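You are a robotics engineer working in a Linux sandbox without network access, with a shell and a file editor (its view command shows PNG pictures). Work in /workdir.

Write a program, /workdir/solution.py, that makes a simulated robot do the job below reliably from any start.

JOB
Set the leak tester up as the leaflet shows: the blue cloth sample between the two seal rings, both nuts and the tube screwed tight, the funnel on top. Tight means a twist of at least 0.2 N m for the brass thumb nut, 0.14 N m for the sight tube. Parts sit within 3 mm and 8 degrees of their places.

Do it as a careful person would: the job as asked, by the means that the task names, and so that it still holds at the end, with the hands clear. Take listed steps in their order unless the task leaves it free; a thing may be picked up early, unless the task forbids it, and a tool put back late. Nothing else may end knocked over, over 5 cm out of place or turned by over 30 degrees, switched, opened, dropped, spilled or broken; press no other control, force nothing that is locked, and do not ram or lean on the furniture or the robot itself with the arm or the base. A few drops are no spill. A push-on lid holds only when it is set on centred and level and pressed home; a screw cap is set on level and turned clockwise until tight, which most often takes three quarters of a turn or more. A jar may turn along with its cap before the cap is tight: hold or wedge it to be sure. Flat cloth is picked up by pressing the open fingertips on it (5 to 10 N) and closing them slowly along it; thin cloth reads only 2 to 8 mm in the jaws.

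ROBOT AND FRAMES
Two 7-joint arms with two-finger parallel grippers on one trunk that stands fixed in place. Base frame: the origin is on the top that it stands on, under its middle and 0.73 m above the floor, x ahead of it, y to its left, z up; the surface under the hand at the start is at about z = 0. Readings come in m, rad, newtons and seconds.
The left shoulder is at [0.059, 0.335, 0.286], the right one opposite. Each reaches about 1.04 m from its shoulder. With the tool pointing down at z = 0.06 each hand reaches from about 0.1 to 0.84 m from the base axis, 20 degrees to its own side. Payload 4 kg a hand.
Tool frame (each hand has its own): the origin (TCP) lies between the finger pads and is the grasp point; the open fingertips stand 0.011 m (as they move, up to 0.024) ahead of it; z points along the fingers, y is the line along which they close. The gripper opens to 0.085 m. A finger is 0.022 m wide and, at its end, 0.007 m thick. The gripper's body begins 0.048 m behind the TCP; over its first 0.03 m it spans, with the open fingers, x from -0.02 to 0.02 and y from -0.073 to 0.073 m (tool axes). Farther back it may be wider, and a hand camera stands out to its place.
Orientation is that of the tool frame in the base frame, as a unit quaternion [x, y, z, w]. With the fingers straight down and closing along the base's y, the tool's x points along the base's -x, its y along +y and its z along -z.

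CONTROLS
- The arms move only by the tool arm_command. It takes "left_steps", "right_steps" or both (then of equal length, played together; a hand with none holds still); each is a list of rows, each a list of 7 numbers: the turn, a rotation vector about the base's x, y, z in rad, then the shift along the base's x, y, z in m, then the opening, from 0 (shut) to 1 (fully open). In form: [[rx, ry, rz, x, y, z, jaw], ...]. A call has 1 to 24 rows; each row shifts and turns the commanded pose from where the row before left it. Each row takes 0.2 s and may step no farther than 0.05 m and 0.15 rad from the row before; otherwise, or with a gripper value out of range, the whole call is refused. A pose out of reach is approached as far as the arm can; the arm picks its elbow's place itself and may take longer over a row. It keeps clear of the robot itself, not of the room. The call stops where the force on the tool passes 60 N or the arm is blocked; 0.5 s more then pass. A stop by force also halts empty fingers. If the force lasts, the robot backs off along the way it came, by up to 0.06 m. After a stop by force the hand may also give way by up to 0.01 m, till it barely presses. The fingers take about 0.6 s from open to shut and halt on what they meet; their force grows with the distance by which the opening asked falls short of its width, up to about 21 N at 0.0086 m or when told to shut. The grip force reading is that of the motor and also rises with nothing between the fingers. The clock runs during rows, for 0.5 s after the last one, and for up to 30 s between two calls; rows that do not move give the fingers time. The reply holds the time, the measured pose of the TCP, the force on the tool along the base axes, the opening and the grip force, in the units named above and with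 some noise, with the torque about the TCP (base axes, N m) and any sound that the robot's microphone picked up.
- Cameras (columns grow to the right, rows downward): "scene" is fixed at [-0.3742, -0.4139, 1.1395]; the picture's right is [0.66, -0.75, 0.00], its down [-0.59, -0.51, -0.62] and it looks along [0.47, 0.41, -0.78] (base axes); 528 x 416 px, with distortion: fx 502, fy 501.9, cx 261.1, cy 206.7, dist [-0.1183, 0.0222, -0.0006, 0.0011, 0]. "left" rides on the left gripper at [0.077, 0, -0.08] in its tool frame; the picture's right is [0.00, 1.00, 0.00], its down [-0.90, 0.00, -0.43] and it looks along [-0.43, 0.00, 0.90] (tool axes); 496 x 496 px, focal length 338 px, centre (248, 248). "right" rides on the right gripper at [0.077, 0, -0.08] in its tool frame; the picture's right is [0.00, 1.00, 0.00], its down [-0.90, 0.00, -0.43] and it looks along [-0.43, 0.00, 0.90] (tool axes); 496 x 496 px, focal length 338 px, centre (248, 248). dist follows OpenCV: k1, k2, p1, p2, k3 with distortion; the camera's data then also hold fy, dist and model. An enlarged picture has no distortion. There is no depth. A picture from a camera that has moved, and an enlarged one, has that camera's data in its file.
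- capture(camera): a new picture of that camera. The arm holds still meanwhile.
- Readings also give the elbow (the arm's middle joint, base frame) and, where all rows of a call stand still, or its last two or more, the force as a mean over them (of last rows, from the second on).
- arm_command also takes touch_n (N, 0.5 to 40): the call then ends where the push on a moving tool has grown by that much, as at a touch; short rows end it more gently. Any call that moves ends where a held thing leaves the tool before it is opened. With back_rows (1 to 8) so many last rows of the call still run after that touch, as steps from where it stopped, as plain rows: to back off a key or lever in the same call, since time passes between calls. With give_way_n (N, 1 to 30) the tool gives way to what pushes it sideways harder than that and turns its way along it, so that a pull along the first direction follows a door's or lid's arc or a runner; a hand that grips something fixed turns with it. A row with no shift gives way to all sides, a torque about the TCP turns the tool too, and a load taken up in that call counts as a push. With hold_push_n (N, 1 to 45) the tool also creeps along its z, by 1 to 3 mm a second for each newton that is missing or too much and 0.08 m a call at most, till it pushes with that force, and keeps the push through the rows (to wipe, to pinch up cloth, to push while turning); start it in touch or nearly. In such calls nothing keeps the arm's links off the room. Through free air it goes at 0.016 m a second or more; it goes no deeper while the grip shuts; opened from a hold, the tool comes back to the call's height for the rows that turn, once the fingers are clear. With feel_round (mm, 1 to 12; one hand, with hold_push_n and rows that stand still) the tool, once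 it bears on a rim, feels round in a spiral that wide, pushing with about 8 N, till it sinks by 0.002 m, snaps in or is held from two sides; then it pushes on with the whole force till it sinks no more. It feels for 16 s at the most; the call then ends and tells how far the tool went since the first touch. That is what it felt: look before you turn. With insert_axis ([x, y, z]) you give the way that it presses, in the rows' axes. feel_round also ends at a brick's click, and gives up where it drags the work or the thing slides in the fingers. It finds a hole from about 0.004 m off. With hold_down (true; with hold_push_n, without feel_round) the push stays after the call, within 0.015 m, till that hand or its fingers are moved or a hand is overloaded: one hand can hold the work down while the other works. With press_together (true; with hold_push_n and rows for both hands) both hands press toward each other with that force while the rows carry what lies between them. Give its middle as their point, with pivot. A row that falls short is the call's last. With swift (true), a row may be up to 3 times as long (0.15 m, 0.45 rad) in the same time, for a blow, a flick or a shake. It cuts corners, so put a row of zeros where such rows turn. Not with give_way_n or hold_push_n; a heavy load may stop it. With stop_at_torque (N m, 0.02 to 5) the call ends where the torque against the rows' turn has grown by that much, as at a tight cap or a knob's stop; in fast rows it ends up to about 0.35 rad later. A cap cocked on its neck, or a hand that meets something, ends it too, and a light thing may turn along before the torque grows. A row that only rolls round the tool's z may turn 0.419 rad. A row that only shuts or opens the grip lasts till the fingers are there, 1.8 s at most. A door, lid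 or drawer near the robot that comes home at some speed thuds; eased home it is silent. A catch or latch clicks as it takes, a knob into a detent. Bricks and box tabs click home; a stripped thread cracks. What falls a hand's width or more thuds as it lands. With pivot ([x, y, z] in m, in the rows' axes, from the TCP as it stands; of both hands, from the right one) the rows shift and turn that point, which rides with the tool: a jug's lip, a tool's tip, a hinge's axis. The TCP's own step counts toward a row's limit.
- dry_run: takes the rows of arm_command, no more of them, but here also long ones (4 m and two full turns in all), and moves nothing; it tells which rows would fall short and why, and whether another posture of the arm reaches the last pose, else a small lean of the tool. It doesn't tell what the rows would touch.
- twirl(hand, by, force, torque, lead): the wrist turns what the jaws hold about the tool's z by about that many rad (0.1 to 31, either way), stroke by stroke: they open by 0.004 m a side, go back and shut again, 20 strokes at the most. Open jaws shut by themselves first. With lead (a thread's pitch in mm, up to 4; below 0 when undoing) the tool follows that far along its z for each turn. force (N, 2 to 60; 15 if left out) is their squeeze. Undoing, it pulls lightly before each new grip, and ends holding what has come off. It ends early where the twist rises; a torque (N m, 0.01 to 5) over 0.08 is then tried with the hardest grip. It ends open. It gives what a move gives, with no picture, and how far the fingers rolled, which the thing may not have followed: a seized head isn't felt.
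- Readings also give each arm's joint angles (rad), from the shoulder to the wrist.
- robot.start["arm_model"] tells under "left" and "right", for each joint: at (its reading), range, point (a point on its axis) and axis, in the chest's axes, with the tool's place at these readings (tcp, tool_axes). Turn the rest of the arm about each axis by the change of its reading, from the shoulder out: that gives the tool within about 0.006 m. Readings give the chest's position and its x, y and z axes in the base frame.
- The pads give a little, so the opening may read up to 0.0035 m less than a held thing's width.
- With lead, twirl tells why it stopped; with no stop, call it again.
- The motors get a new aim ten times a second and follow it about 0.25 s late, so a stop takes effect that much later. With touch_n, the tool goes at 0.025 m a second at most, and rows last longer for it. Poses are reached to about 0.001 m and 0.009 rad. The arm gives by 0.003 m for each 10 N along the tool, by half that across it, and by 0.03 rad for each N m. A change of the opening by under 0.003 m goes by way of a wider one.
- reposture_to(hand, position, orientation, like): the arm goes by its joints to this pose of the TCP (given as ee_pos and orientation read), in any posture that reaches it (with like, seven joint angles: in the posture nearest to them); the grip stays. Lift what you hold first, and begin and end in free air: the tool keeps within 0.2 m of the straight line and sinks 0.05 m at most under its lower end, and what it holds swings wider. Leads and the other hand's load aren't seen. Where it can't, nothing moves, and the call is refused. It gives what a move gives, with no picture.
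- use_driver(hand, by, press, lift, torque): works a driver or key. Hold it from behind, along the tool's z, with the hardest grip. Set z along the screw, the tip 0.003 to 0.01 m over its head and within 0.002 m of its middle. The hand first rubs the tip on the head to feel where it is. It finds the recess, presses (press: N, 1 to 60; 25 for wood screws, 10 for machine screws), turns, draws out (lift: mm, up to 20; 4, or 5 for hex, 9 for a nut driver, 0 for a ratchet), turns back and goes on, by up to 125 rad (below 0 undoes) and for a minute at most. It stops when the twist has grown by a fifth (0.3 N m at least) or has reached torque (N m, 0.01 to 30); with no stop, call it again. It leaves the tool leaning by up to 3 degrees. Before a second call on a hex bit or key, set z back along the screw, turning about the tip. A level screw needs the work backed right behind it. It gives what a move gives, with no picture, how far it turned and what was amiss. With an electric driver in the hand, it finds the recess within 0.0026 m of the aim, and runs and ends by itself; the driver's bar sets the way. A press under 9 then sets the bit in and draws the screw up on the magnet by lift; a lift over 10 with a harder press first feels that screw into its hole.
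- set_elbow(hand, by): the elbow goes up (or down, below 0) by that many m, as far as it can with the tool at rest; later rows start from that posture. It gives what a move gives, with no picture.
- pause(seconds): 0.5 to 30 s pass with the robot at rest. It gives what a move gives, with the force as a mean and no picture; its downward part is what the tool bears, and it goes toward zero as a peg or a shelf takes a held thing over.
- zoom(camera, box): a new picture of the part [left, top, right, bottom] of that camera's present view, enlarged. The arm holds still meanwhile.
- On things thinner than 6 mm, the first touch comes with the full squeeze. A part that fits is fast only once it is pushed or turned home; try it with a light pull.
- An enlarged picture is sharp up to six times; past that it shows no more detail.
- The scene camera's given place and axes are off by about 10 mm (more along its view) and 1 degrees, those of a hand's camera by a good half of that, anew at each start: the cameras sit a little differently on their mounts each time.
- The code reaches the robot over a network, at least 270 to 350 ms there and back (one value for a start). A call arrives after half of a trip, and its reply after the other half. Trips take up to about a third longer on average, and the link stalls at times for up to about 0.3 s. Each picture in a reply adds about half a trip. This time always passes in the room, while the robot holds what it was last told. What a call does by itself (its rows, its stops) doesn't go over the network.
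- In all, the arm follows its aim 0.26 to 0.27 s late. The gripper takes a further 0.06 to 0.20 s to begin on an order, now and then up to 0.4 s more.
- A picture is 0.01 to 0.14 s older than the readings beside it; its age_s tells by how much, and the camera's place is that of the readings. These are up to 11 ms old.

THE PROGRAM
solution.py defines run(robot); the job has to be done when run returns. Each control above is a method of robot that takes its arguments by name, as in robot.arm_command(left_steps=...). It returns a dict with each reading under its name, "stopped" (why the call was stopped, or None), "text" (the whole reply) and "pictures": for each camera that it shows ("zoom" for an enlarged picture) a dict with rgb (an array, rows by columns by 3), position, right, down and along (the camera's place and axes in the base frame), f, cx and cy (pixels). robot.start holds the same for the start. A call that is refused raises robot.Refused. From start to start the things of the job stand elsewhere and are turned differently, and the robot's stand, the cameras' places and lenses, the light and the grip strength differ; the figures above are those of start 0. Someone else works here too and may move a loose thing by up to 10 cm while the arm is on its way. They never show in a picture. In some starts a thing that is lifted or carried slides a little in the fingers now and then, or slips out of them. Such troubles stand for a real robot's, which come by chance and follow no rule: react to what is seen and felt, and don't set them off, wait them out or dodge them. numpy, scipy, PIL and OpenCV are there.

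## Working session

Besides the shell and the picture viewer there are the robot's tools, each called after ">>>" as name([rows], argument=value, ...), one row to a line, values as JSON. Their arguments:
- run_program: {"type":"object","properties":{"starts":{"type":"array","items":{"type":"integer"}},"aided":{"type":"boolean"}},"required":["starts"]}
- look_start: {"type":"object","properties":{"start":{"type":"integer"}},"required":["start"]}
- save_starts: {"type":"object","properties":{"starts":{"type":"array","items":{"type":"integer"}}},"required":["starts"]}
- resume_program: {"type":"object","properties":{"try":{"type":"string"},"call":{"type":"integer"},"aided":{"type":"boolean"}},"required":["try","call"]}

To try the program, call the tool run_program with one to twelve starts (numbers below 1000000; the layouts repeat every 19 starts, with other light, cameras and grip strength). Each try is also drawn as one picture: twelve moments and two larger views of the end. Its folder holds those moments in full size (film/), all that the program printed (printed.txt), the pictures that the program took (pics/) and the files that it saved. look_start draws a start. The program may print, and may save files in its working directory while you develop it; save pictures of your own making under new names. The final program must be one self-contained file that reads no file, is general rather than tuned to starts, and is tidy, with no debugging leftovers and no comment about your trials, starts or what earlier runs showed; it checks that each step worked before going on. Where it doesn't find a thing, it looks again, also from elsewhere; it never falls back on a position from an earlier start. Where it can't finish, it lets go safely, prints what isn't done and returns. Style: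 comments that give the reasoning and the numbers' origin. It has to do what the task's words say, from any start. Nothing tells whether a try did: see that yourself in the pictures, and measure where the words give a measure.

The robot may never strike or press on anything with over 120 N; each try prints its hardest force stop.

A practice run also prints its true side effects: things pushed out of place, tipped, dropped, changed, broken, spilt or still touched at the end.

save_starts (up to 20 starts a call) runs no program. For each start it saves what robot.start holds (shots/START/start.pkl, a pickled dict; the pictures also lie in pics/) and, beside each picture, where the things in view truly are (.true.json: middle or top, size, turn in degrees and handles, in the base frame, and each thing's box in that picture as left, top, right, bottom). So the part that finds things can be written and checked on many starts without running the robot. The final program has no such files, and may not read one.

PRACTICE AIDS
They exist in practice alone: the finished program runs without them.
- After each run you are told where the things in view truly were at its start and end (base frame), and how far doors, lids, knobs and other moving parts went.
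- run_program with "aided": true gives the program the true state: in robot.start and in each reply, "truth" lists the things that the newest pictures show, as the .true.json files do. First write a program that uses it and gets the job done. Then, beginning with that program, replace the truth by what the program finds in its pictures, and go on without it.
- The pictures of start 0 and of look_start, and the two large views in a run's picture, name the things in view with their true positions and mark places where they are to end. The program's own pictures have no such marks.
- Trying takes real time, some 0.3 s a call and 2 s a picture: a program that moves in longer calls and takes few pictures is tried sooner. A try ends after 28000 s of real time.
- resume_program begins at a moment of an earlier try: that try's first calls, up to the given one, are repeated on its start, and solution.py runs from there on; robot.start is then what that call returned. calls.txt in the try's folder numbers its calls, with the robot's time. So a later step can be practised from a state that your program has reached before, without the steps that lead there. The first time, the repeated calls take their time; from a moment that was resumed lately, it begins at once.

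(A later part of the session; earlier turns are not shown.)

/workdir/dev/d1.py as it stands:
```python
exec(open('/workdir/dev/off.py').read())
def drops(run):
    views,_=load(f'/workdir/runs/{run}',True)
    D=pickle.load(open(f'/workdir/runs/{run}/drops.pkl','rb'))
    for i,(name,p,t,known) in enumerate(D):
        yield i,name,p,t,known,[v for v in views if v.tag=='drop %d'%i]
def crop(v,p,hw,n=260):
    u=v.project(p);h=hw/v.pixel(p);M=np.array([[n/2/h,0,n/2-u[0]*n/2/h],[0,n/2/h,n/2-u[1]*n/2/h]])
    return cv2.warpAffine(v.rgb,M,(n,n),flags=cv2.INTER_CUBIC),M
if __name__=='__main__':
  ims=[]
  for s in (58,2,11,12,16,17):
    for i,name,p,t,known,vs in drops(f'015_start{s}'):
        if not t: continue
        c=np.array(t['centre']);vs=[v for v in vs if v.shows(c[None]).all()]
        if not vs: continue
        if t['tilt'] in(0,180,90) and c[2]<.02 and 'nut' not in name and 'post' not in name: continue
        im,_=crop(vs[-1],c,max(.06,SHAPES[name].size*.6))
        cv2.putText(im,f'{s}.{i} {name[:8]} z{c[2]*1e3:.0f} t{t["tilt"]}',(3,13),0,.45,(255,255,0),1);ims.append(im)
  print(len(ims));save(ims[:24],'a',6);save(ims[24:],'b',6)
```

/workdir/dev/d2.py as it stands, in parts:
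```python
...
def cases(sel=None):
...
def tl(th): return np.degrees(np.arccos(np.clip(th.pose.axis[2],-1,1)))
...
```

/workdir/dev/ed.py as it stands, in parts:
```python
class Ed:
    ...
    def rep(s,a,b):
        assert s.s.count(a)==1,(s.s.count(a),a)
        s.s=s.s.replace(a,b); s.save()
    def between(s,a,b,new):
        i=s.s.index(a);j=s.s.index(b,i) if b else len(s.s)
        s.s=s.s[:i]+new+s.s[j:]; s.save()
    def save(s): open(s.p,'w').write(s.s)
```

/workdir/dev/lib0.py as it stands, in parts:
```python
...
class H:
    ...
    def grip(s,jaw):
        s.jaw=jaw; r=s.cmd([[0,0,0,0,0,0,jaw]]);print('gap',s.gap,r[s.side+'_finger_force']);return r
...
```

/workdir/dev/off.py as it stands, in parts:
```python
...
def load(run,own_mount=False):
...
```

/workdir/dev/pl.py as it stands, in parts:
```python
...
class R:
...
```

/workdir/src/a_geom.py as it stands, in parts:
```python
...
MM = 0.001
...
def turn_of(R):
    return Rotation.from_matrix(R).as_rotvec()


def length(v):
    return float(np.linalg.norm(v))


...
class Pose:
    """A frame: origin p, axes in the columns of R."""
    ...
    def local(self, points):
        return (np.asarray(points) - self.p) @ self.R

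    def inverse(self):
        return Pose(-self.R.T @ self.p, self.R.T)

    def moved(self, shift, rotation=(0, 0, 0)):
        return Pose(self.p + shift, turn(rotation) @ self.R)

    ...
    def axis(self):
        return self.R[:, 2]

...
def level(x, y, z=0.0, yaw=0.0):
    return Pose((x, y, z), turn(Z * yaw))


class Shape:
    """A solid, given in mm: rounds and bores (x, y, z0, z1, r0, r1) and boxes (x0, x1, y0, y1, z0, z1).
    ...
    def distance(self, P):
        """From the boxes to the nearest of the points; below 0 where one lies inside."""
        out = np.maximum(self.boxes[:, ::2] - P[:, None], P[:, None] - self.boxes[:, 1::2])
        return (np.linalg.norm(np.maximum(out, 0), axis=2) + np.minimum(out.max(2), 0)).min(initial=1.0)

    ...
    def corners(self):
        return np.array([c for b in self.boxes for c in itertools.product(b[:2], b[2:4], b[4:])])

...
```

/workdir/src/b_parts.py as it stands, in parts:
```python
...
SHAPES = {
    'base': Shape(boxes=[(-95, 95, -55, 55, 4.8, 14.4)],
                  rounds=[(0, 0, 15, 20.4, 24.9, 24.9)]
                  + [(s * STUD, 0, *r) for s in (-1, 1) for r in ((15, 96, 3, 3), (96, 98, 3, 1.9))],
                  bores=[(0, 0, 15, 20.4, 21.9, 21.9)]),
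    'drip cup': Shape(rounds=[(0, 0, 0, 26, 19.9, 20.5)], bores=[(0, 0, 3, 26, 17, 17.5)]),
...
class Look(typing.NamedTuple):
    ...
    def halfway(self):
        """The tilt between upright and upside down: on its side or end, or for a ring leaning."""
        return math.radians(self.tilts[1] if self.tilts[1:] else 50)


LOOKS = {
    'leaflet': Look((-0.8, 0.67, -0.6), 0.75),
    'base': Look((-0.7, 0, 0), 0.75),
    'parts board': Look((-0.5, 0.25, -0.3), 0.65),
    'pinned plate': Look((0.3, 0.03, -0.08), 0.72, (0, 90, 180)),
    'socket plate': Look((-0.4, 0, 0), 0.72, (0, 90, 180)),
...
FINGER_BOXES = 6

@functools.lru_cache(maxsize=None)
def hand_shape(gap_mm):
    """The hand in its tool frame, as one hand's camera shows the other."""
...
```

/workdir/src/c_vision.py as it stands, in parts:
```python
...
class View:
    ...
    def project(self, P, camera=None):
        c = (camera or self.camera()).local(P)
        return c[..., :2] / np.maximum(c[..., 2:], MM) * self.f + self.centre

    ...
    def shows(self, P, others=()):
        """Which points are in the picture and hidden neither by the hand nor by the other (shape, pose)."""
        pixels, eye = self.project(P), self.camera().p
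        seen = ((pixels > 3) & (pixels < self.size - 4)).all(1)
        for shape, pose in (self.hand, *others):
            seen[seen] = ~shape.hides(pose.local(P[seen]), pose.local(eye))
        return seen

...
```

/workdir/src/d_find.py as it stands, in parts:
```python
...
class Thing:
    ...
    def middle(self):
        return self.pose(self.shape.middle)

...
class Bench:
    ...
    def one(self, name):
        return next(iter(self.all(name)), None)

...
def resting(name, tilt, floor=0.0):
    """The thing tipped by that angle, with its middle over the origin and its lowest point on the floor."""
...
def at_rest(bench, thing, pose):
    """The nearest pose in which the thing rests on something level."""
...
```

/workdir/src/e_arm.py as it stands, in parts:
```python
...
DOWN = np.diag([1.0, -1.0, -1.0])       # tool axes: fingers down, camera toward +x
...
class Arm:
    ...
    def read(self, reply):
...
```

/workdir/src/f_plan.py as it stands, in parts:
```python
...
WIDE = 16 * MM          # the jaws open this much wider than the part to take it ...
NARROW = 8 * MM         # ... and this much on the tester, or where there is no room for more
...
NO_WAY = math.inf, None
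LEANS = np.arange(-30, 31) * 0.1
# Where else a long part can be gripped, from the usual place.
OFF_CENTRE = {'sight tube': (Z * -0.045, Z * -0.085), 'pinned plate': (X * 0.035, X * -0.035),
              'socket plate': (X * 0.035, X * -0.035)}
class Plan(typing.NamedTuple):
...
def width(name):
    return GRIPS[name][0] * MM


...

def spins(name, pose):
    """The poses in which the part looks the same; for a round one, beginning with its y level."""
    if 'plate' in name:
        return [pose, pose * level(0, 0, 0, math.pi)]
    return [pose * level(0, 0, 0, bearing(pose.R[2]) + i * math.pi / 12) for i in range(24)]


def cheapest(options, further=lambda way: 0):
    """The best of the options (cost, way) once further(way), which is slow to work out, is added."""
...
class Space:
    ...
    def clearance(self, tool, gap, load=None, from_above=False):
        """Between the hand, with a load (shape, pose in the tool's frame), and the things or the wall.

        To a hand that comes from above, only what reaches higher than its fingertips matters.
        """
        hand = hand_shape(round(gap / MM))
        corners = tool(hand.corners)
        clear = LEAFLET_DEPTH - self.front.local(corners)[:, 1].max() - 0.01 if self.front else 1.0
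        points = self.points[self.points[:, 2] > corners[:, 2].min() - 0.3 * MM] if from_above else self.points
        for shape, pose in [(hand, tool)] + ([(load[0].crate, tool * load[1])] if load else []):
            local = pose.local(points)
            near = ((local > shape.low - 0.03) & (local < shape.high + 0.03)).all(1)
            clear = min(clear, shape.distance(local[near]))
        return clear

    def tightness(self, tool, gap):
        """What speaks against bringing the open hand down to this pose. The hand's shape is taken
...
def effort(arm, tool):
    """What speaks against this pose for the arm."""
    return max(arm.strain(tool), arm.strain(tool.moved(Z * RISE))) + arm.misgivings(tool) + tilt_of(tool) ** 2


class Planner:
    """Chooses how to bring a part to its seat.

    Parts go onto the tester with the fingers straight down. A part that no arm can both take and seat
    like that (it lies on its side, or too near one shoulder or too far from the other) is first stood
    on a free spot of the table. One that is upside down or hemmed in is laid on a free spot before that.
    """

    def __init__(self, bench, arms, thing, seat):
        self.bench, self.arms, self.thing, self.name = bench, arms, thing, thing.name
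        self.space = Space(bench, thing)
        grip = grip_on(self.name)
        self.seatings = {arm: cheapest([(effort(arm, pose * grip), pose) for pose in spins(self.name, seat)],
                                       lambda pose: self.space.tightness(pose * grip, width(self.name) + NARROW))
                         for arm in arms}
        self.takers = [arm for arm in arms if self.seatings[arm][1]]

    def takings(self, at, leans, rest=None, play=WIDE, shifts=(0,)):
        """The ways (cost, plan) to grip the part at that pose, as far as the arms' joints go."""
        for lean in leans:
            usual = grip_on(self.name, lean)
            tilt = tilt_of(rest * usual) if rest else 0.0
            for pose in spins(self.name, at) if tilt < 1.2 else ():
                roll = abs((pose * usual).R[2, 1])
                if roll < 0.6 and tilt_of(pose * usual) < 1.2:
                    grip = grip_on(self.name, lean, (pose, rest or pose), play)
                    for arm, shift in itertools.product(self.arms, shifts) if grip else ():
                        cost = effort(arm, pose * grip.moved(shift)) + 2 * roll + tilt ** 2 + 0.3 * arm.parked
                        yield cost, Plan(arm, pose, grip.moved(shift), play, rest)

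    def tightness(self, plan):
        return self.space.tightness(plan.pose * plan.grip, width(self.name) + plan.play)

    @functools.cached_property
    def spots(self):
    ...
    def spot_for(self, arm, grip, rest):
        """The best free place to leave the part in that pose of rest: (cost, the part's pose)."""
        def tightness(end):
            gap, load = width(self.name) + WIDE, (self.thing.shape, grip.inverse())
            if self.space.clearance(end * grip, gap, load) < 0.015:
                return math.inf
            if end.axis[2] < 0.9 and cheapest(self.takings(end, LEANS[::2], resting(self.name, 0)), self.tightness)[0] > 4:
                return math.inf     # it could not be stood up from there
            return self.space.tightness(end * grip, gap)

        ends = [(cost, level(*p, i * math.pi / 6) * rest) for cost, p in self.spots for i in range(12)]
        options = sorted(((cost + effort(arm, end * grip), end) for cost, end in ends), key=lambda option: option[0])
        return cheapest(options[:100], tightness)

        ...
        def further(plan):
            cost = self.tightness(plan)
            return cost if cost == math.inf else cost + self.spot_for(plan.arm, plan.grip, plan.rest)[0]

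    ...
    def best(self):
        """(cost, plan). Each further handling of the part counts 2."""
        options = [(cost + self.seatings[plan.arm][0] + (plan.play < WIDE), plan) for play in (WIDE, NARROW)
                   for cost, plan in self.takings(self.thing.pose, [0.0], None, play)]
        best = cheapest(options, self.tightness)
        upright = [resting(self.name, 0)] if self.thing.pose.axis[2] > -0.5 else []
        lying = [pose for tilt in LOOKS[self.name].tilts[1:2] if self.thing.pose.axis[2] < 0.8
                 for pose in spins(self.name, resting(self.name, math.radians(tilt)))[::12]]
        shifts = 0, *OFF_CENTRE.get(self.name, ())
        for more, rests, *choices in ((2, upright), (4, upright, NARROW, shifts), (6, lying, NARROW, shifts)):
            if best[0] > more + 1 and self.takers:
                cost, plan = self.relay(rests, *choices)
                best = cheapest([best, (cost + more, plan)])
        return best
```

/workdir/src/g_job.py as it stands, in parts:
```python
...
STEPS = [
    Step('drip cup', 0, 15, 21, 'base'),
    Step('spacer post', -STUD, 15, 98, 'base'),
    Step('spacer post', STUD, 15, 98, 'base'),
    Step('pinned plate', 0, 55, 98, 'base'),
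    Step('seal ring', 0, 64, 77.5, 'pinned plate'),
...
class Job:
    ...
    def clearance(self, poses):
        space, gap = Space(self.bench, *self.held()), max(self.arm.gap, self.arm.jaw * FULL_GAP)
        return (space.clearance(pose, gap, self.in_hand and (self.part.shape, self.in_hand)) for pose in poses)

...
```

```bash
cd /workdir && cat dev/d2.py dev/d3.py dev/pl.py dev/p1.py dev/m_drop.py; ls runs 2>/dev/null | tail; ls
```

```text
# current find on the drop data
exec(open('/workdir/dev/off.py').read())
exec(open('/workdir/dev/d1.py').read().split('\n',1)[1].split('if __name')[0])
def cases(sel=None):
  for s in (58,2,11,12,16,17):
    if sel and not any(x.split('.')[0]==str(s) for x in sel): continue
    for i,name,p,t,known,vs in drops(f'015_start{s}'):
        if not t or (sel and f'{s}.{i}' not in sel and str(s) not in sel): continue
        b=Bench([])
        for n,pp,R,f in known:
            th=Thing(n,Pose(pp,R));th.fitted=f;b.things.append(th)
        yield f'{s}.{i}',name,t,b,vs[:-1] if vs[-1].f>400 else vs,vs
def chart_of(b,vs): return Chart(vs,[(t.shape,t.pose) for t in b.things if t.name in('leaflet','column')])
def tl(th): return np.degrees(np.arccos(np.clip(th.pose.axis[2],-1,1)))
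if __name__=='__main__':
  for key,name,t,b,vs,allv in cases(sys.argv[1:]):
    t0=time.time();n=len(b.things);find(b,chart_of(b,vs),name,1)
    o=f'{key} {name} z{t["centre"][2]*1e3:.0f} t{t["tilt"]} views {len(vs)}:'
    for th in b.things[n:]: o+=f' err {((th.middle-t["centre"])*1e3).round()} tilt {tl(th):.0f} like {th.dev[0]:.2f} chart {th.dev[1]:.2f}'
    if len(b.things)==n: o+=' NONE '+str([(round(m,2),round(length(th.middle-t['centre'])*1e3)) for m,th in sorted(b.dev,key=lambda e:-e[0])[:2]])
    print(o,'%.0fs'%(time.time()-t0),flush=True)
exec(open('/workdir/dev/d2.py').read().rsplit('if __name__==',1)[0])
if __name__=='__main__':
  for key,name,t,b,vs,allv in cases(sys.argv[1:]):
    t0=time.time();S=suspects(b,chart_of(b,vs),name);t1=time.time()
    o=''.join('*' if length((th.middle-t['centre'])[:2])<.02 else '.' for th in S)
    for th in [th for th in S if length((th.middle-t['centre'])[:2])<.02][:1]:
        l,th=identify(b,th,vs,allv[1:])
        pickle.dump((th.pose.p,th.pose.R),open(f'/workdir/dev/pose_{key}.pkl','wb'))
        seen=[]
        for ev,l,th in b.dev:
            if all(th.pose.axis@a<.9 for a in seen):
                seen.append(th.pose.axis);o+=' %.2f(ev%.0f,t%.0f,e%.0f)'%(l,ev,tl(th),length(th.middle-t['centre'])*1e3)
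    print(key,name,'t',t['tilt'],'|',o,'%.0f+%.0fs'%(t1-t0,time.time()-t1),flush=True)
# planner on all layouts, from the truths
exec(open('/workdir/dev/f1.py').read().split("if __name__")[0].replace("exec(open('/workdir/dev/f0.py').read())",""))
for f in('e_arm','f_plan','g_job'): exec(compile(open(f'/workdir/src/{f}.py').read(),f,'exec'))
def layout(s):
    th={}
    for run in glob.glob('/workdir/runs/011_*')+glob.glob('/workdir/runs/012_*')+glob.glob('/workdir/runs/006_*'):
        if int(run.split('start')[1])%19==s:
            for k,ts in pickle.load(open(run+'/log.pkl','rb'))[1]:
                if k<22:
                    for t in ts: th.setdefault((NAMES.get(t['name'],t['name']),len([1 for (n,i),u in th.items() if n==NAMES.get(t['name'],t['name']) and i==0 and length(np.subtract(u['centre'],t['centre']))>.01])),t)
    for c in('scene','left','right'):
        for t in json.load(open(f'/workdir/shots/{s}/pics/000_{c}.true.json'))['things']:
            th.setdefault((NAMES.get(t['name'],t['name']),len([1 for (n,i),u in th.items() if n==NAMES.get(t['name'],t['name']) and i==0 and length(np.subtract(u['centre'],t['centre']))>.01])),t)
    out=[]
    for (n,i),t in th.items():
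        if i>=WANTED[n]: continue
        p=truth_pose(n,t)
        if n=='funnel' and t['tilt']>20:
            a={4:-29,13:-30,15:-60}[s]*np.pi/180;R=turn(Z*a)@turn(Y*np.radians(t['tilt']));p=Pose(t['centre']-R@SHAPES[n].middle,R)
        out.append(Thing(n,p))
    return out
class R:
    def __init__(s,i): s.start=pickle.load(open(f'/workdir/shots/{i}/start.pkl','rb'))
def simulate(job,step,thing=None):
    o=''
    for k in range(4):
        loose=[t for t in job.bench.all(step.name) if not t.fitted]
        if not loose: return '?'
        cost,plan,t,pl=min(((*(pl:=Planner(job.bench,job.arms,t,job.seat(step))).best(),t,pl) for t in loose),key=lambda p:p[0])
        if not plan: return o+'NONE'
        arm,pose,grip,play,rest=plan
        o+='%s%.1f'%(arm.side[0],cost)
        for a in job.arms: a.parked=a is not arm
        if not rest: t.pose,t.fitted=pl.seatings[arm][1],True; return o
        o+='/%.1f%s%s>'%(turn_of(grip.R@DOWN)[1],'n'*(play<WIDE),'R%.1f'%(pose*grip).R[2,1]*int(abs((pose*grip).R[2,1])>.1))
        t.pose=pl.spot_for(arm,grip,rest)[1]
    return o+'LOOP'
# planner on all layouts, from the truths
exec(open('/workdir/dev/f1.py').read().split("if __name__")[0].replace("exec(open('/workdir/dev/f0.py').read())",""))
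for f in('e_arm','f_plan','g_job'): exec(compile(open(f'/workdir/src/{f}.py').read(),f,'exec'))
def layout(s):
    th={}
    for run in glob.glob('/workdir/runs/011_*')+glob.glob('/workdir/runs/012_*')+glob.glob('/workdir/runs/006_*'):
        if int(run.split('start')[1])%19==s:
            for k,ts in pickle.load(open(run+'/log.pkl','rb'))[1]:
                if k<22:
                    for t in ts: th.setdefault((NAMES.get(t['name'],t['name']),len([1 for (n,i),u in th.items() if n==NAMES.get(t['name'],t['name']) and i==0 and length(np.subtract(u['centre'],t['centre']))>.01])),t)
    for c in('scene','left','right'):
        for t in json.load(open(f'/workdir/shots/{s}/pics/000_{c}.true.json'))['things']:
            th.setdefault((NAMES.get(t['name'],t['name']),len([1 for (n,i),u in th.items() if n==NAMES.get(t['name'],t['name']) and i==0 and length(np.subtract(u['centre'],t['centre']))>.01])),t)
    out=[]
    for (n,i),t in th.items():
        if i>=WANTED[n]: continue
        p=truth_pose(n,t)
        if n=='funnel' and t['tilt']>20:
            a={4:-29,13:-30,15:-60}[s]*np.pi/180;R=turn(Z*a)@turn(Y*np.radians(t['tilt']));p=Pose(t['centre']-R@SHAPES[n].middle,R)
        out.append(Thing(n,p))
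    return out
class R:
    def __init__(s,i): s.start=pickle.load(open(f'/workdir/shots/{i}/start.pkl','rb'))
def simulate(job,step,thing=None):
    o=''
    for k in range(4):
        loose=[t for t in job.bench.all(step.name) if not t.fitted]
        if not loose: return '?'
        cost,plan,t,pl=min(((*(pl:=Planner(job.bench,job.arms,t,job.seat(step))).best(),t,pl) for t in loose),key=lambda p:p[0])
        if not plan: return o+'NONE'
        arm,pose,grip,play,rest=plan
        o+='%s%.1f'%(arm.side[0],cost)
        for a in job.arms: a.parked=a is not arm
        if not rest: t.pose,t.fitted=pl.seatings[arm][1],True; return o
        o+='/%.1f%s%s>'%(turn_of(grip.R@DOWN)[1],'n'*(play<WIDE),'R%.1f'%(pose*grip).R[2,1]*int(abs((pose*grip).R[2,1])>.1))
        t.pose=pl.spot_for(arm,grip,rest)[1]
    return o+'LOOP'
if __name__=='__main__':
  for s in map(int,sys.argv[1:]):
    job=Job(R(s));job.bench.things+=layout(s);t0=time.time();out=[]
    for step in STEPS:
        r=simulate(job,step)
        if r in '?' or 'NONE' in r:
            t=Thing(step.name,job.seat(step));t.fitted=True;job.bench.things=[t]+job.bench.things
        out.append(r)
    print(s,*out,'%.0fs'%(time.time()-t0),flush=True)

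NOTES=[]
def run(robot):
    robot=spy(robot)
    np.set_printoptions(suppress=True,linewidth=200,legacy='1.25')
    job=Job(robot);DROPS=[]
    seed=int(abs(robot.start['pictures']['left']['rgb'].astype(int).sum()))%100000
    rng=np.random.default_rng(seed)
    follow=Arm.follow
    def logged(arm,poses,*a,**k):
        follow(arm,poses,*a,**k)
        if len(poses)>8: print('\nJ',arm.side,arm.pose.p.round(2),np.round(arm.joints,2),(arm.elbow-arm.shoulder).round(2),end=' ')
        if abs(arm.joints[0])>2.3 and arm.pose.p[2]>.28 and arm.jaw>0:
            like=[0,.3,-.7,1.5,.2,1.4,arm.joints[6]]
            try:
                r=robot.reposture_to(hand=arm.side,position=list(map(float,arm.pose.p)),orientation=list(map(float,Rotation.from_matrix(arm.pose.R).as_quat())),like=like)
                arm.read(r);print('\nREPOSTURE',r['text'],np.round(arm.joints,2));NOTES.append('rep %s'%np.round(arm.joints,1))
            except robot.Refused as e: print('\nREFUSED',e);NOTES.append('refused')
    Arm.follow=logged
    try:
        job.survey()
        n=int(rng.choice([1,3,4]))
        for step in STEPS[:n]:
            job.part=None;job.persist(step,job.attempt,lambda: step in job.fitted)
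        gone=[]
        base=job.bench.one('base').pose
        order=[s for s in STEPS[n:]]
        for step in order:
          for again in range(2 if step.name in('pinned plate','socket plate','funnel') else 1):
            try:
                loose=[t for t in job.bench.all(step.name) if not t.fitted and t not in gone]
                if not loose: continue
                seat=base*level(step.x*MM,0,step.seat*MM)
                cost,job.plan,job.part=min([(*Planner(job.bench,job.arms,t,seat).best(),t) for t in loose],key=lambda p:p[0])
                if not job.plan: continue
                job.part.pose=job.plan.pose;job.use(job.plan.arm);TAG[0]='pick';job.pick();arm=job.arm
                high=(max(step.entry,98)+20)*MM
                if step.name=='funnel': high=rng.uniform(.12,.24)
                d=unit((arm.pose.p-seat.p)*(1,1,0));far=length((arm.pose.p-seat.p)[:2])
                r=rng.uniform(0.0,0.1) if rng.random()<.6 else rng.uniform(0.1,max(far,.11))
                goal=Pose(seat.p*(1,1,0)+d*(r+.03)+Z*(high+.03),arm.pose.R)
                if not job.travel_near([goal.moved(Z*h,Z*a) for h in(0,.02) for a in(0,.5,-.5,1,-1)],.008): print('stay')
                arm.jaw=1.0
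                arm.play([[0,0,0,*map(float,-d*.02),0.0],[0,0,0,*map(float,-d*.02),1.0],[0,0,0,*map(float,-d*.02),1.0]]+arm.still(6))
                job.part.pose,job.in_hand=job.carried(),None
                job.bench.things.remove(job.part)
                job.rise(.03)
                TAG[0]='drop %d'%len(DROPS);k=len(TRUTHS)
                known=[(t.name,t.pose.p,t.pose.R,t.fitted) for t in job.bench.things]
                views=job.close_views(job.part.middle)
                def truth():
                    c=[t for _,ts in TRUTHS[k:] for t in ts if NAMES.get(t['name'],t['name'])==step.name and all(length(o.middle-t['centre'])>.012 for o in job.bench.all(step.name))]
                    return c[-1] if c else None
                if not truth(): views+=job.look_round(LOOKOUTS)
                t=truth()
                if t:
                    views+=[v for tw in(0.0,) for v in job.look_at(np.array(t['centre']),.3,tw,0,.12)]
                    t=truth()
                DROPS.append((step.name,job.part.pose.p,t,known))
                ok=job.recognise(views,[step.name])
                print('\nDROP',step.name,'r %.2f'%r,t and (t['centre'],t['tilt'],t['foot_top_z']),ok)
                NOTES.append('%s %s %s'%(step.name[:8],t and (round(t['centre'][2]*1e3),t['tilt']),'+' if ok else '-'))
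                if not ok and t:
                    job.part.pose=level(*t['centre'])*resting(step.name,np.radians(t['tilt']),-.01);job.bench.things.append(job.part);gone.append(job.part)
                elif ok and not again and 'plate' not in step.name and step.name!='funnel': gone.append(job.bench.all(step.name)[-1])
            except Trouble as e:
                print('TROUBLE',e);NOTES.append(str(e)[:40]);job.recover()
                if job.in_hand: job.let_go(WIDE)
        job.clear_away()
    except BaseException: NOTES.append(traceback.format_exc()[-400:]); print(traceback.format_exc())
    print('\n'+' '*2400+'; '.join(NOTES))
    pickle.dump(DROPS,open('drops.pkl','wb'))
    dump()
014_start52
014_start53
014_start58
014_start61
015_start11
015_start12
015_start16
015_start17
015_start2
015_start58
build.py
dev
mk.sh
old
pics
pr.sh
runs
sheet.py
shots
solution.py
src
start0
tab.py
v
```

```bash
cd /workdir && cat > dev/d6.py <<'E'
exec(open('/workdir/dev/d2.py').read().rsplit('if __name__==',1)[0])
ims=[]
for key,name,t,b,vs,allv in cases(sys.argv[1:]):
    print(key,name,t['centre'],t['tilt'],len(vs),len(allv))
    c=np.array(t['centre'])
    sel=[v for v in allv if v.shows(c[None])[0]][-3:]
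    print(len(sel))
    for v in sel:
        im=v.rgb.copy();u=v.project(c);cv2.circle(im,tuple(map(int,u)),30,(255,0,0),1);ims.append(cv2.resize(im,(496,496)))
from PIL import Image
while len(ims)%3: ims.append(ims[0]*0)
Image.fromarray(np.vstack([np.hstack(ims[i:i+3]) for i in range(0,len(ims),3)])).save('/workdir/v/a.png')
E
OMP_NUM_THREADS=1 python3 dev/d6.py 2.7 2.8
```

```text
2.7 thumb nut [0.354, 0.274, 0.007] 0 2 3
3
2.8 sight tube [0.037, 0.022, 0.015] 90 2 3
3
```

View /workdir/v/a.png

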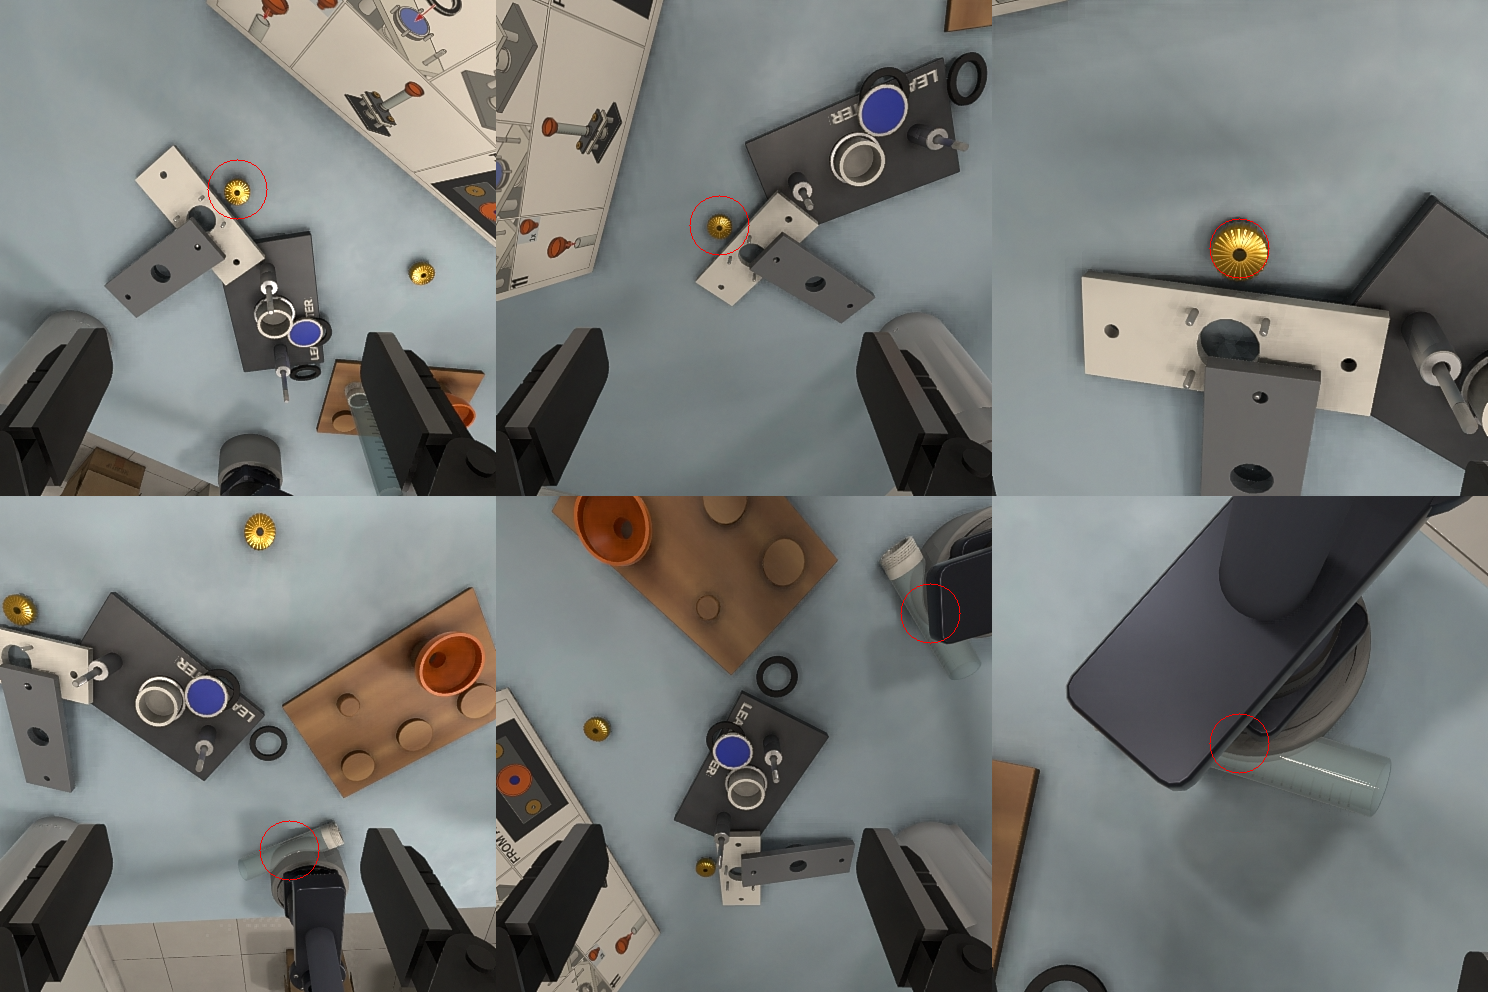

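```bash
cd /workdir && cat dev/ed.py && python3 - <<'E'
exec(open('dev/ed.py').read())
e=Ed('f_plan')
e.rep("LEANS = np.arange(-30, 31) * 0.1","LEANS = np.arange(-31, 32) * 0.1")
e.rep('''def spins(name, pose):''','''def fouls_hand(name, grip):
    """Whether a part gripped like that would meet the hand behind the fingers."""
    return HAND_BODY.distance(grip.local(SHAPES[name].skin)) < 4 * MM


def spins(name, pose):''')
e.rep('''        hand = hand_shape(round(gap / MM))
        if tool(hand.corners[8 * FINGER_BOXES:])[:, 2].min() < 0.012:    # camera and body, on a leaning hand
''','''        if tool(HAND_BODY.corners)[:, 2].min() < 0.012:      # it leans too far for the table
''')
e.rep('''    on a free spot of the table. One that is upside down or hemmed in is laid on a free spot before that.
''','''    on a free spot of the table. One that is upside down or hemmed in is laid on its side there before
    that (a plate: stood on its end), or if need be as it lies.
''')
e.rep('''        self.takers = [arm for arm in arms if self.seatings[arm][1]]
''','''        self.takers = [arm for arm in arms if self.seatings[arm][1]]
        self.upright, self.over = resting(self.name, 0), resting(self.name, math.pi)
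        self.halfway = [resting(self.name, LOOKS[self.name].halfway) * level(0, 0, 0, a) for a in (0, math.pi)]
''')
e.between('''            if end.axis[2] < 0.9 and cheapest''','''            return self.space.tightness(end * grip, gap)''','''            if end.axis[2] < 0.9 and LOOKS[self.name].tilts[1:]:    # a ring sinks flat by itself
                onward = self.halfway[0] if end.axis[2] < -0.9 else self.upright
                if cheapest(self.takings(end, LEANS[::2], onward), self.tightness)[0] > 4:
                    return math.inf     # it could not be turned on from there
''')
e.rep('''    def tightness(self, plan):
        return''','''    def tightness(self, plan):
        if fouls_hand(self.name, plan.grip):
            return math.inf
        return''')
e.between('''        upright = [resting(self.name, 0)] if''','''            if best[0] > more + 1''','''        up, shifts = self.thing.pose.axis[2], (0, *OFF_CENTRE.get(self.name, ()))
        upright = [self.upright] if up > -0.5 else []
        for more, rests, *choices in ((2, upright), (4, upright, NARROW, shifts),
                                      (6, self.halfway if up < 0.8 else [], NARROW, shifts),
                                      (8, [self.over] if up < -0.5 else [], NARROW, shifts)):
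''')
e=Ed('b_parts')
e.rep('''@functools.lru_cache(maxsize=None)
def fingers_shape''','''HAND_BODY = Shape(boxes=hand_shape(0).boxes[FINGER_BOXES:] / MM)


@functools.lru_cache(maxsize=None)
def fingers_shape''')
E
sed -n 185,210p src/f_plan.py
```

```text
class Ed:
    def __init__(s,f): s.p='/workdir/src/'+f+'.py' if '/' not in f else f; s.s=open(s.p).read()
    def rep(s,a,b):
        assert s.s.count(a)==1,(s.s.count(a),a)
        s.s=s.s.replace(a,b); s.save()
    def between(s,a,b,new):
        i=s.s.index(a);j=s.s.index(b,i) if b else len(s.s)
        s.s=s.s[:i]+new+s.s[j:]; s.save()
    def save(s): open(s.p,'w').write(s.s)
            cost = self.tightness(plan)
            return cost if cost == math.inf else cost + self.spot_for(plan.arm, plan.grip, plan.rest)[0]

        options = [option for rest in rests for option in self.takings(self.thing.pose, LEANS, rest, *choices)]
        reachable = sorted((option for option in options if option[0] < math.inf), key=lambda option: option[0])
        free = (option for option in reachable if self.tightness(option[1]) < math.inf)
        return cheapest(itertools.islice(free, 12), further)

    def best(self):
        """(cost, plan). Each further handling of the part counts 2."""
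        options = [(cost + self.seatings[plan.arm][0] + (plan.play < WIDE), plan) for play in (WIDE, NARROW)
                   for cost, plan in self.takings(self.thing.pose, [0.0], None, play)]
        best = cheapest(options, self.tightness)
        up, shifts = self.thing.pose.axis[2], (0, *OFF_CENTRE.get(self.name, ()))
        upright = [self.upright] if up > -0.5 else []
        for more, rests, *choices in ((2, upright), (4, upright, NARROW, shifts),
                                      (6, self.halfway if up < 0.8 else [], NARROW, shifts),
                                      (8, [self.over] if up < -0.5 else [], NARROW, shifts)):
            if best[0] > more + 1 and self.takers:
                cost, plan = self.relay(rests, *choices)
                best = cheapest([best, (cost + more, plan)])
        return best
```

```bash
cd /workdir && cat > dev/p2.py <<'E'
# planner on the dropped poses
exec(open('/workdir/dev/pl.py').read())
src=open('/workdir/dev/d2.py').read().rsplit('if __name__==',1)[0].split('\n',2)[2]
exec(src)
def sim(job,step,t):
    o=''
    seat=job.bench.one('base').pose*level(step.x*MM,0,step.seat*MM)
    for k in range(5):
        pl=Planner(job.bench,job.arms,t,seat);cost,plan=pl.best()
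        if not plan: return o+'NONE'+'(no takers)'*(not pl.takers)
        arm,pose,grip,play,rest=plan
        o+='%s%.1f'%(arm.side[0],cost)
        for a in job.arms: a.parked=a is not arm
        if not rest: return o
        o+='/%.1f%s%s>'%(turn_of(grip.R@DOWN)[1],'n'*(play<WIDE),'R%.1f'%(pose*grip).R[2,1]*int(abs((pose*grip).R[2,1])>.1))
        t.pose=at_rest(job.bench,t,pl.spot_for(arm,grip,rest)[1]);o+='[%.0f]'%tl(t)
    return o+'LOOP'
if __name__=='__main__':
  for key,name,t,b,vs,allv in cases(sys.argv[1:]):
    f=f'/workdir/dev/pose_{key}.pkl'
    if not os.path.exists(f): continue
    job=Job(R(int(key.split('.')[0])%19));job.bench=b
    th=Thing(name,Pose(*pickle.load(open(f,'rb'))))
    if length(th.middle-t['centre'])>.006: continue
    b.things.append(th);t0=time.time()
    step=[s for s in STEPS if s.name==name][-1]
    print(key,name,'t%.0f z%.0f'%(tl(th),th.middle[2]*1e3),sim(job,step,th),'%.0fs'%(time.time()-t0),flush=True)
E
export OMP_NUM_THREADS=1; (python3 dev/p2.py 58 2 11 > /tmp/a.txt 2>&1 &  python3 dev/p2.py 12 16 17 > /tmp/b.txt 2>&1; wait); cat /tmp/a.txt /tmp/b.txt
```

```text
58.0 seal ring t0 z67 r1.2 1s
58.1 sample hoop t0 z3 r0.3 0s
58.2 seal ring t0 z3 l0.8 0s
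58.3 socket plate t9 z21 r2.6 0s
58.4 socket plate t0 z10 NONE 4s
58.5 thumb nut t0 z7 r0.0 0s
58.6 thumb nut t0 z16 r10.8 15s
58.7 sight tube t0 z70 r0.0 0s
58.8 funnel t86 z27 l6.4/-0.7>[0]l0.0 4s
2.0 pinned plate t8 z20 l1.3 0s
2.1 pinned plate t8 z21 r0.5 0s
2.2 seal ring t0 z18 l0.1 0s
2.3 sample hoop t1 z25 l1.0 0s
2.4 seal ring t22 z12 r3.7/0.1R0.3>[0]r0.0 8s
2.5 socket plate t170 z14 r9.1/-3.0nR0.1>[180]r8.4/2.3n>[90]l5.3/-0.7>[0]l0.3 44s
2.6 thumb nut t0 z7 l0.0 0s
2.9 funnel t0 z48 l0.0 0s
2.10 funnel t3 z48 r0.2 0s
11.0 spacer post t90 z9 r8.9/1.7nR0.3>[90]r6.2/1.6n>[90]r6.2/1.6n>[90]l6.9/-0.8R0.3>[0]r0.4 72s
11.1 spacer post t90 z9 r5.5/0.8>[0]r0.1 11s
11.2 pinned plate t9 z23 r0.9 0s
11.3 pinned plate t0 z25 r4.5/-0.1n>[0]r0.0 9s
11.4 seal ring t2 z43 l0.0 0s
11.5 sample hoop t0 z18 l0.9 0s
11.6 seal ring t0 z19 l0.1 0s
11.7 socket plate t0 z10 l0.2 0s
11.8 socket plate t0 z56 l1.0 0s
11.9 sight tube t0 z70 l0.0 0s
11.10 funnel t63 z28 l3.9/0.6>[0]l0.0 3s
11.11 funnel t63 z20 l5.5/0.9R-0.2>[0]l0.0 13s
12.0 pinned plate t22 z20 l4.4/0.5R0.4>[0]r0.5 3s
12.1 seal ring t0 z3 r0.0 0s
12.2 sample hoop t9 z6 r0.7 0s
12.3 seal ring t0 z3 r0.0 0s
12.4 socket plate t0 z10 r3.6 5s
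12.5 thumb nut t180 z7 r19.2/2.1n>[90]l5.8/-0.8>[0]l0.0 69s
12.6 thumb nut t46 z11 l1.0 0s
12.7 sight tube t95 z19 r5.5/0.8>[0]r0.0 10s
12.8 funnel t65 z34 l2.7 0s
12.9 funnel t57 z20 r3.7/0.6>[0]r0.0 6s
16.0 spacer post t0 z35 r0.2 0s
16.1 spacer post t90 z9 r5.6/0.9>[0]r0.1 22s
16.2 pinned plate t17 z27 l1.0 0s
16.3 seal ring t18 z16 l0.4 0s
16.4 sample hoop t29 z13 l0.4 0s
16.5 seal ring t90 z35 r12.7/-2.0n>[0]r0.0 9s
16.6 socket plate t14 z25 l5.4/0.2nR0.2>[0]l0.0 7s
16.7 thumb nut t180 z7 r10.6/2.9n>[180]r8.2/-3.1n>[180]r8.2/-3.1n>[180]r8.2/-3.1n>[180]r8.2/-3.1n>[180]LOOP 113s
16.8 sight tube t90 z15 l5.1/-0.8>[0]l0.0 8s
16.9 funnel t0 z30 r0.0 0s
16.10 funnel t63 z28 r2.8 0s
17.0 seal ring t58 z35 r2.6 0s
17.1 sample hoop t0 z18 l11.4 10s
17.2 seal ring t0 z3 l0.1 0s
17.3 socket plate t177 z16 r8.8/-2.5n>[90]l5.3/-0.5>[0]l0.1 17s
17.4 thumb nut t167 z23 r10.9/-2.8nR-0.1>[180]r8.6/-2.4n>[90]r6.3/-1.6n>[90]r6.3/-1.6n>[90]r6.3/-1.6n>[90]LOOP 54s
17.5 sight tube t90 z15 l4.8/0.8>[0]l0.0 3s
17.6 funnel t63 z20 l3.7/-0.6>[0]l0.0 3s
17.7 funnel t63 z20 r4.5/-1.0>[0]r0.0 7s
```

```bash
cd /workdir && OMP_NUM_THREADS=1 python3 dev/d6.py 58.4 58.6 17.1 && python3 - <<'E'
exec(open('dev/ed.py').read())
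e=Ed('f_plan')
e.rep('''        if tool(HAND_BODY.corners)[:, 2].min() < 0.012:      # it leans too far for the table
            return math.inf
''','')
e.rep('''def spins(name, pose):''','''def too_low(tool):
    """Whether the hand leans so far that its body or camera would come near the table."""
    return tool(HAND_BODY.corners)[:, 2].min() < 0.012


def spins(name, pose):''')
e.rep('''                    for arm, shift in itertools.product(self.arms, shifts) if grip else ():
                        cost = effort(arm, pose * grip.moved(shift)) + 2 * roll + tilt ** 2 + 0.3 * arm.parked
                        yield cost, Plan(arm, pose, grip.moved(shift), play, rest)
''','''                    for grip in [grip.moved(shift) for shift in shifts if grip]:
                        for arm in () if too_low(pose * grip) or too_low((rest or pose) * grip) else self.arms:
                            cost = effort(arm, pose * grip) + 2 * roll + tilt ** 2 + 0.3 * arm.parked
                            yield cost, Plan(arm, pose, grip, play, rest)
''')
e.between('''        def tightness(end):''','''        ends = [(cost, level''','''        def further(end):
            gap, load = width(self.name) + WIDE, (self.thing.shape, grip.inverse())
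            if self.space.clearance(end * grip, gap, load) < 0.015:
                return math.inf
            cost = self.space.tightness(end * grip, gap)
            if end.axis[2] < 0.9 and LOOKS[self.name].tilts[1:]:    # it is yet to be turned on; a ring sinks flat
                onward = self.halfway if end.axis[2] < -0.9 else [self.upright]
                cost += cheapest([way for rest in onward for way in self.takings(end, LEANS, rest)], self.tightness)[0]
            return cost

''')
e.rep("return cheapest(options[:100], tightness)","return cheapest(options[:100], further)")
E
```

```text
58.4 socket plate [0.231, 0.177, 0.011] 0 2 3
3
58.6 thumb nut [0.256, 0.144, 0.016] 0 2 3
3
17.1 sample hoop [0.284, 0.006, 0.018] 180 2 3
3
```

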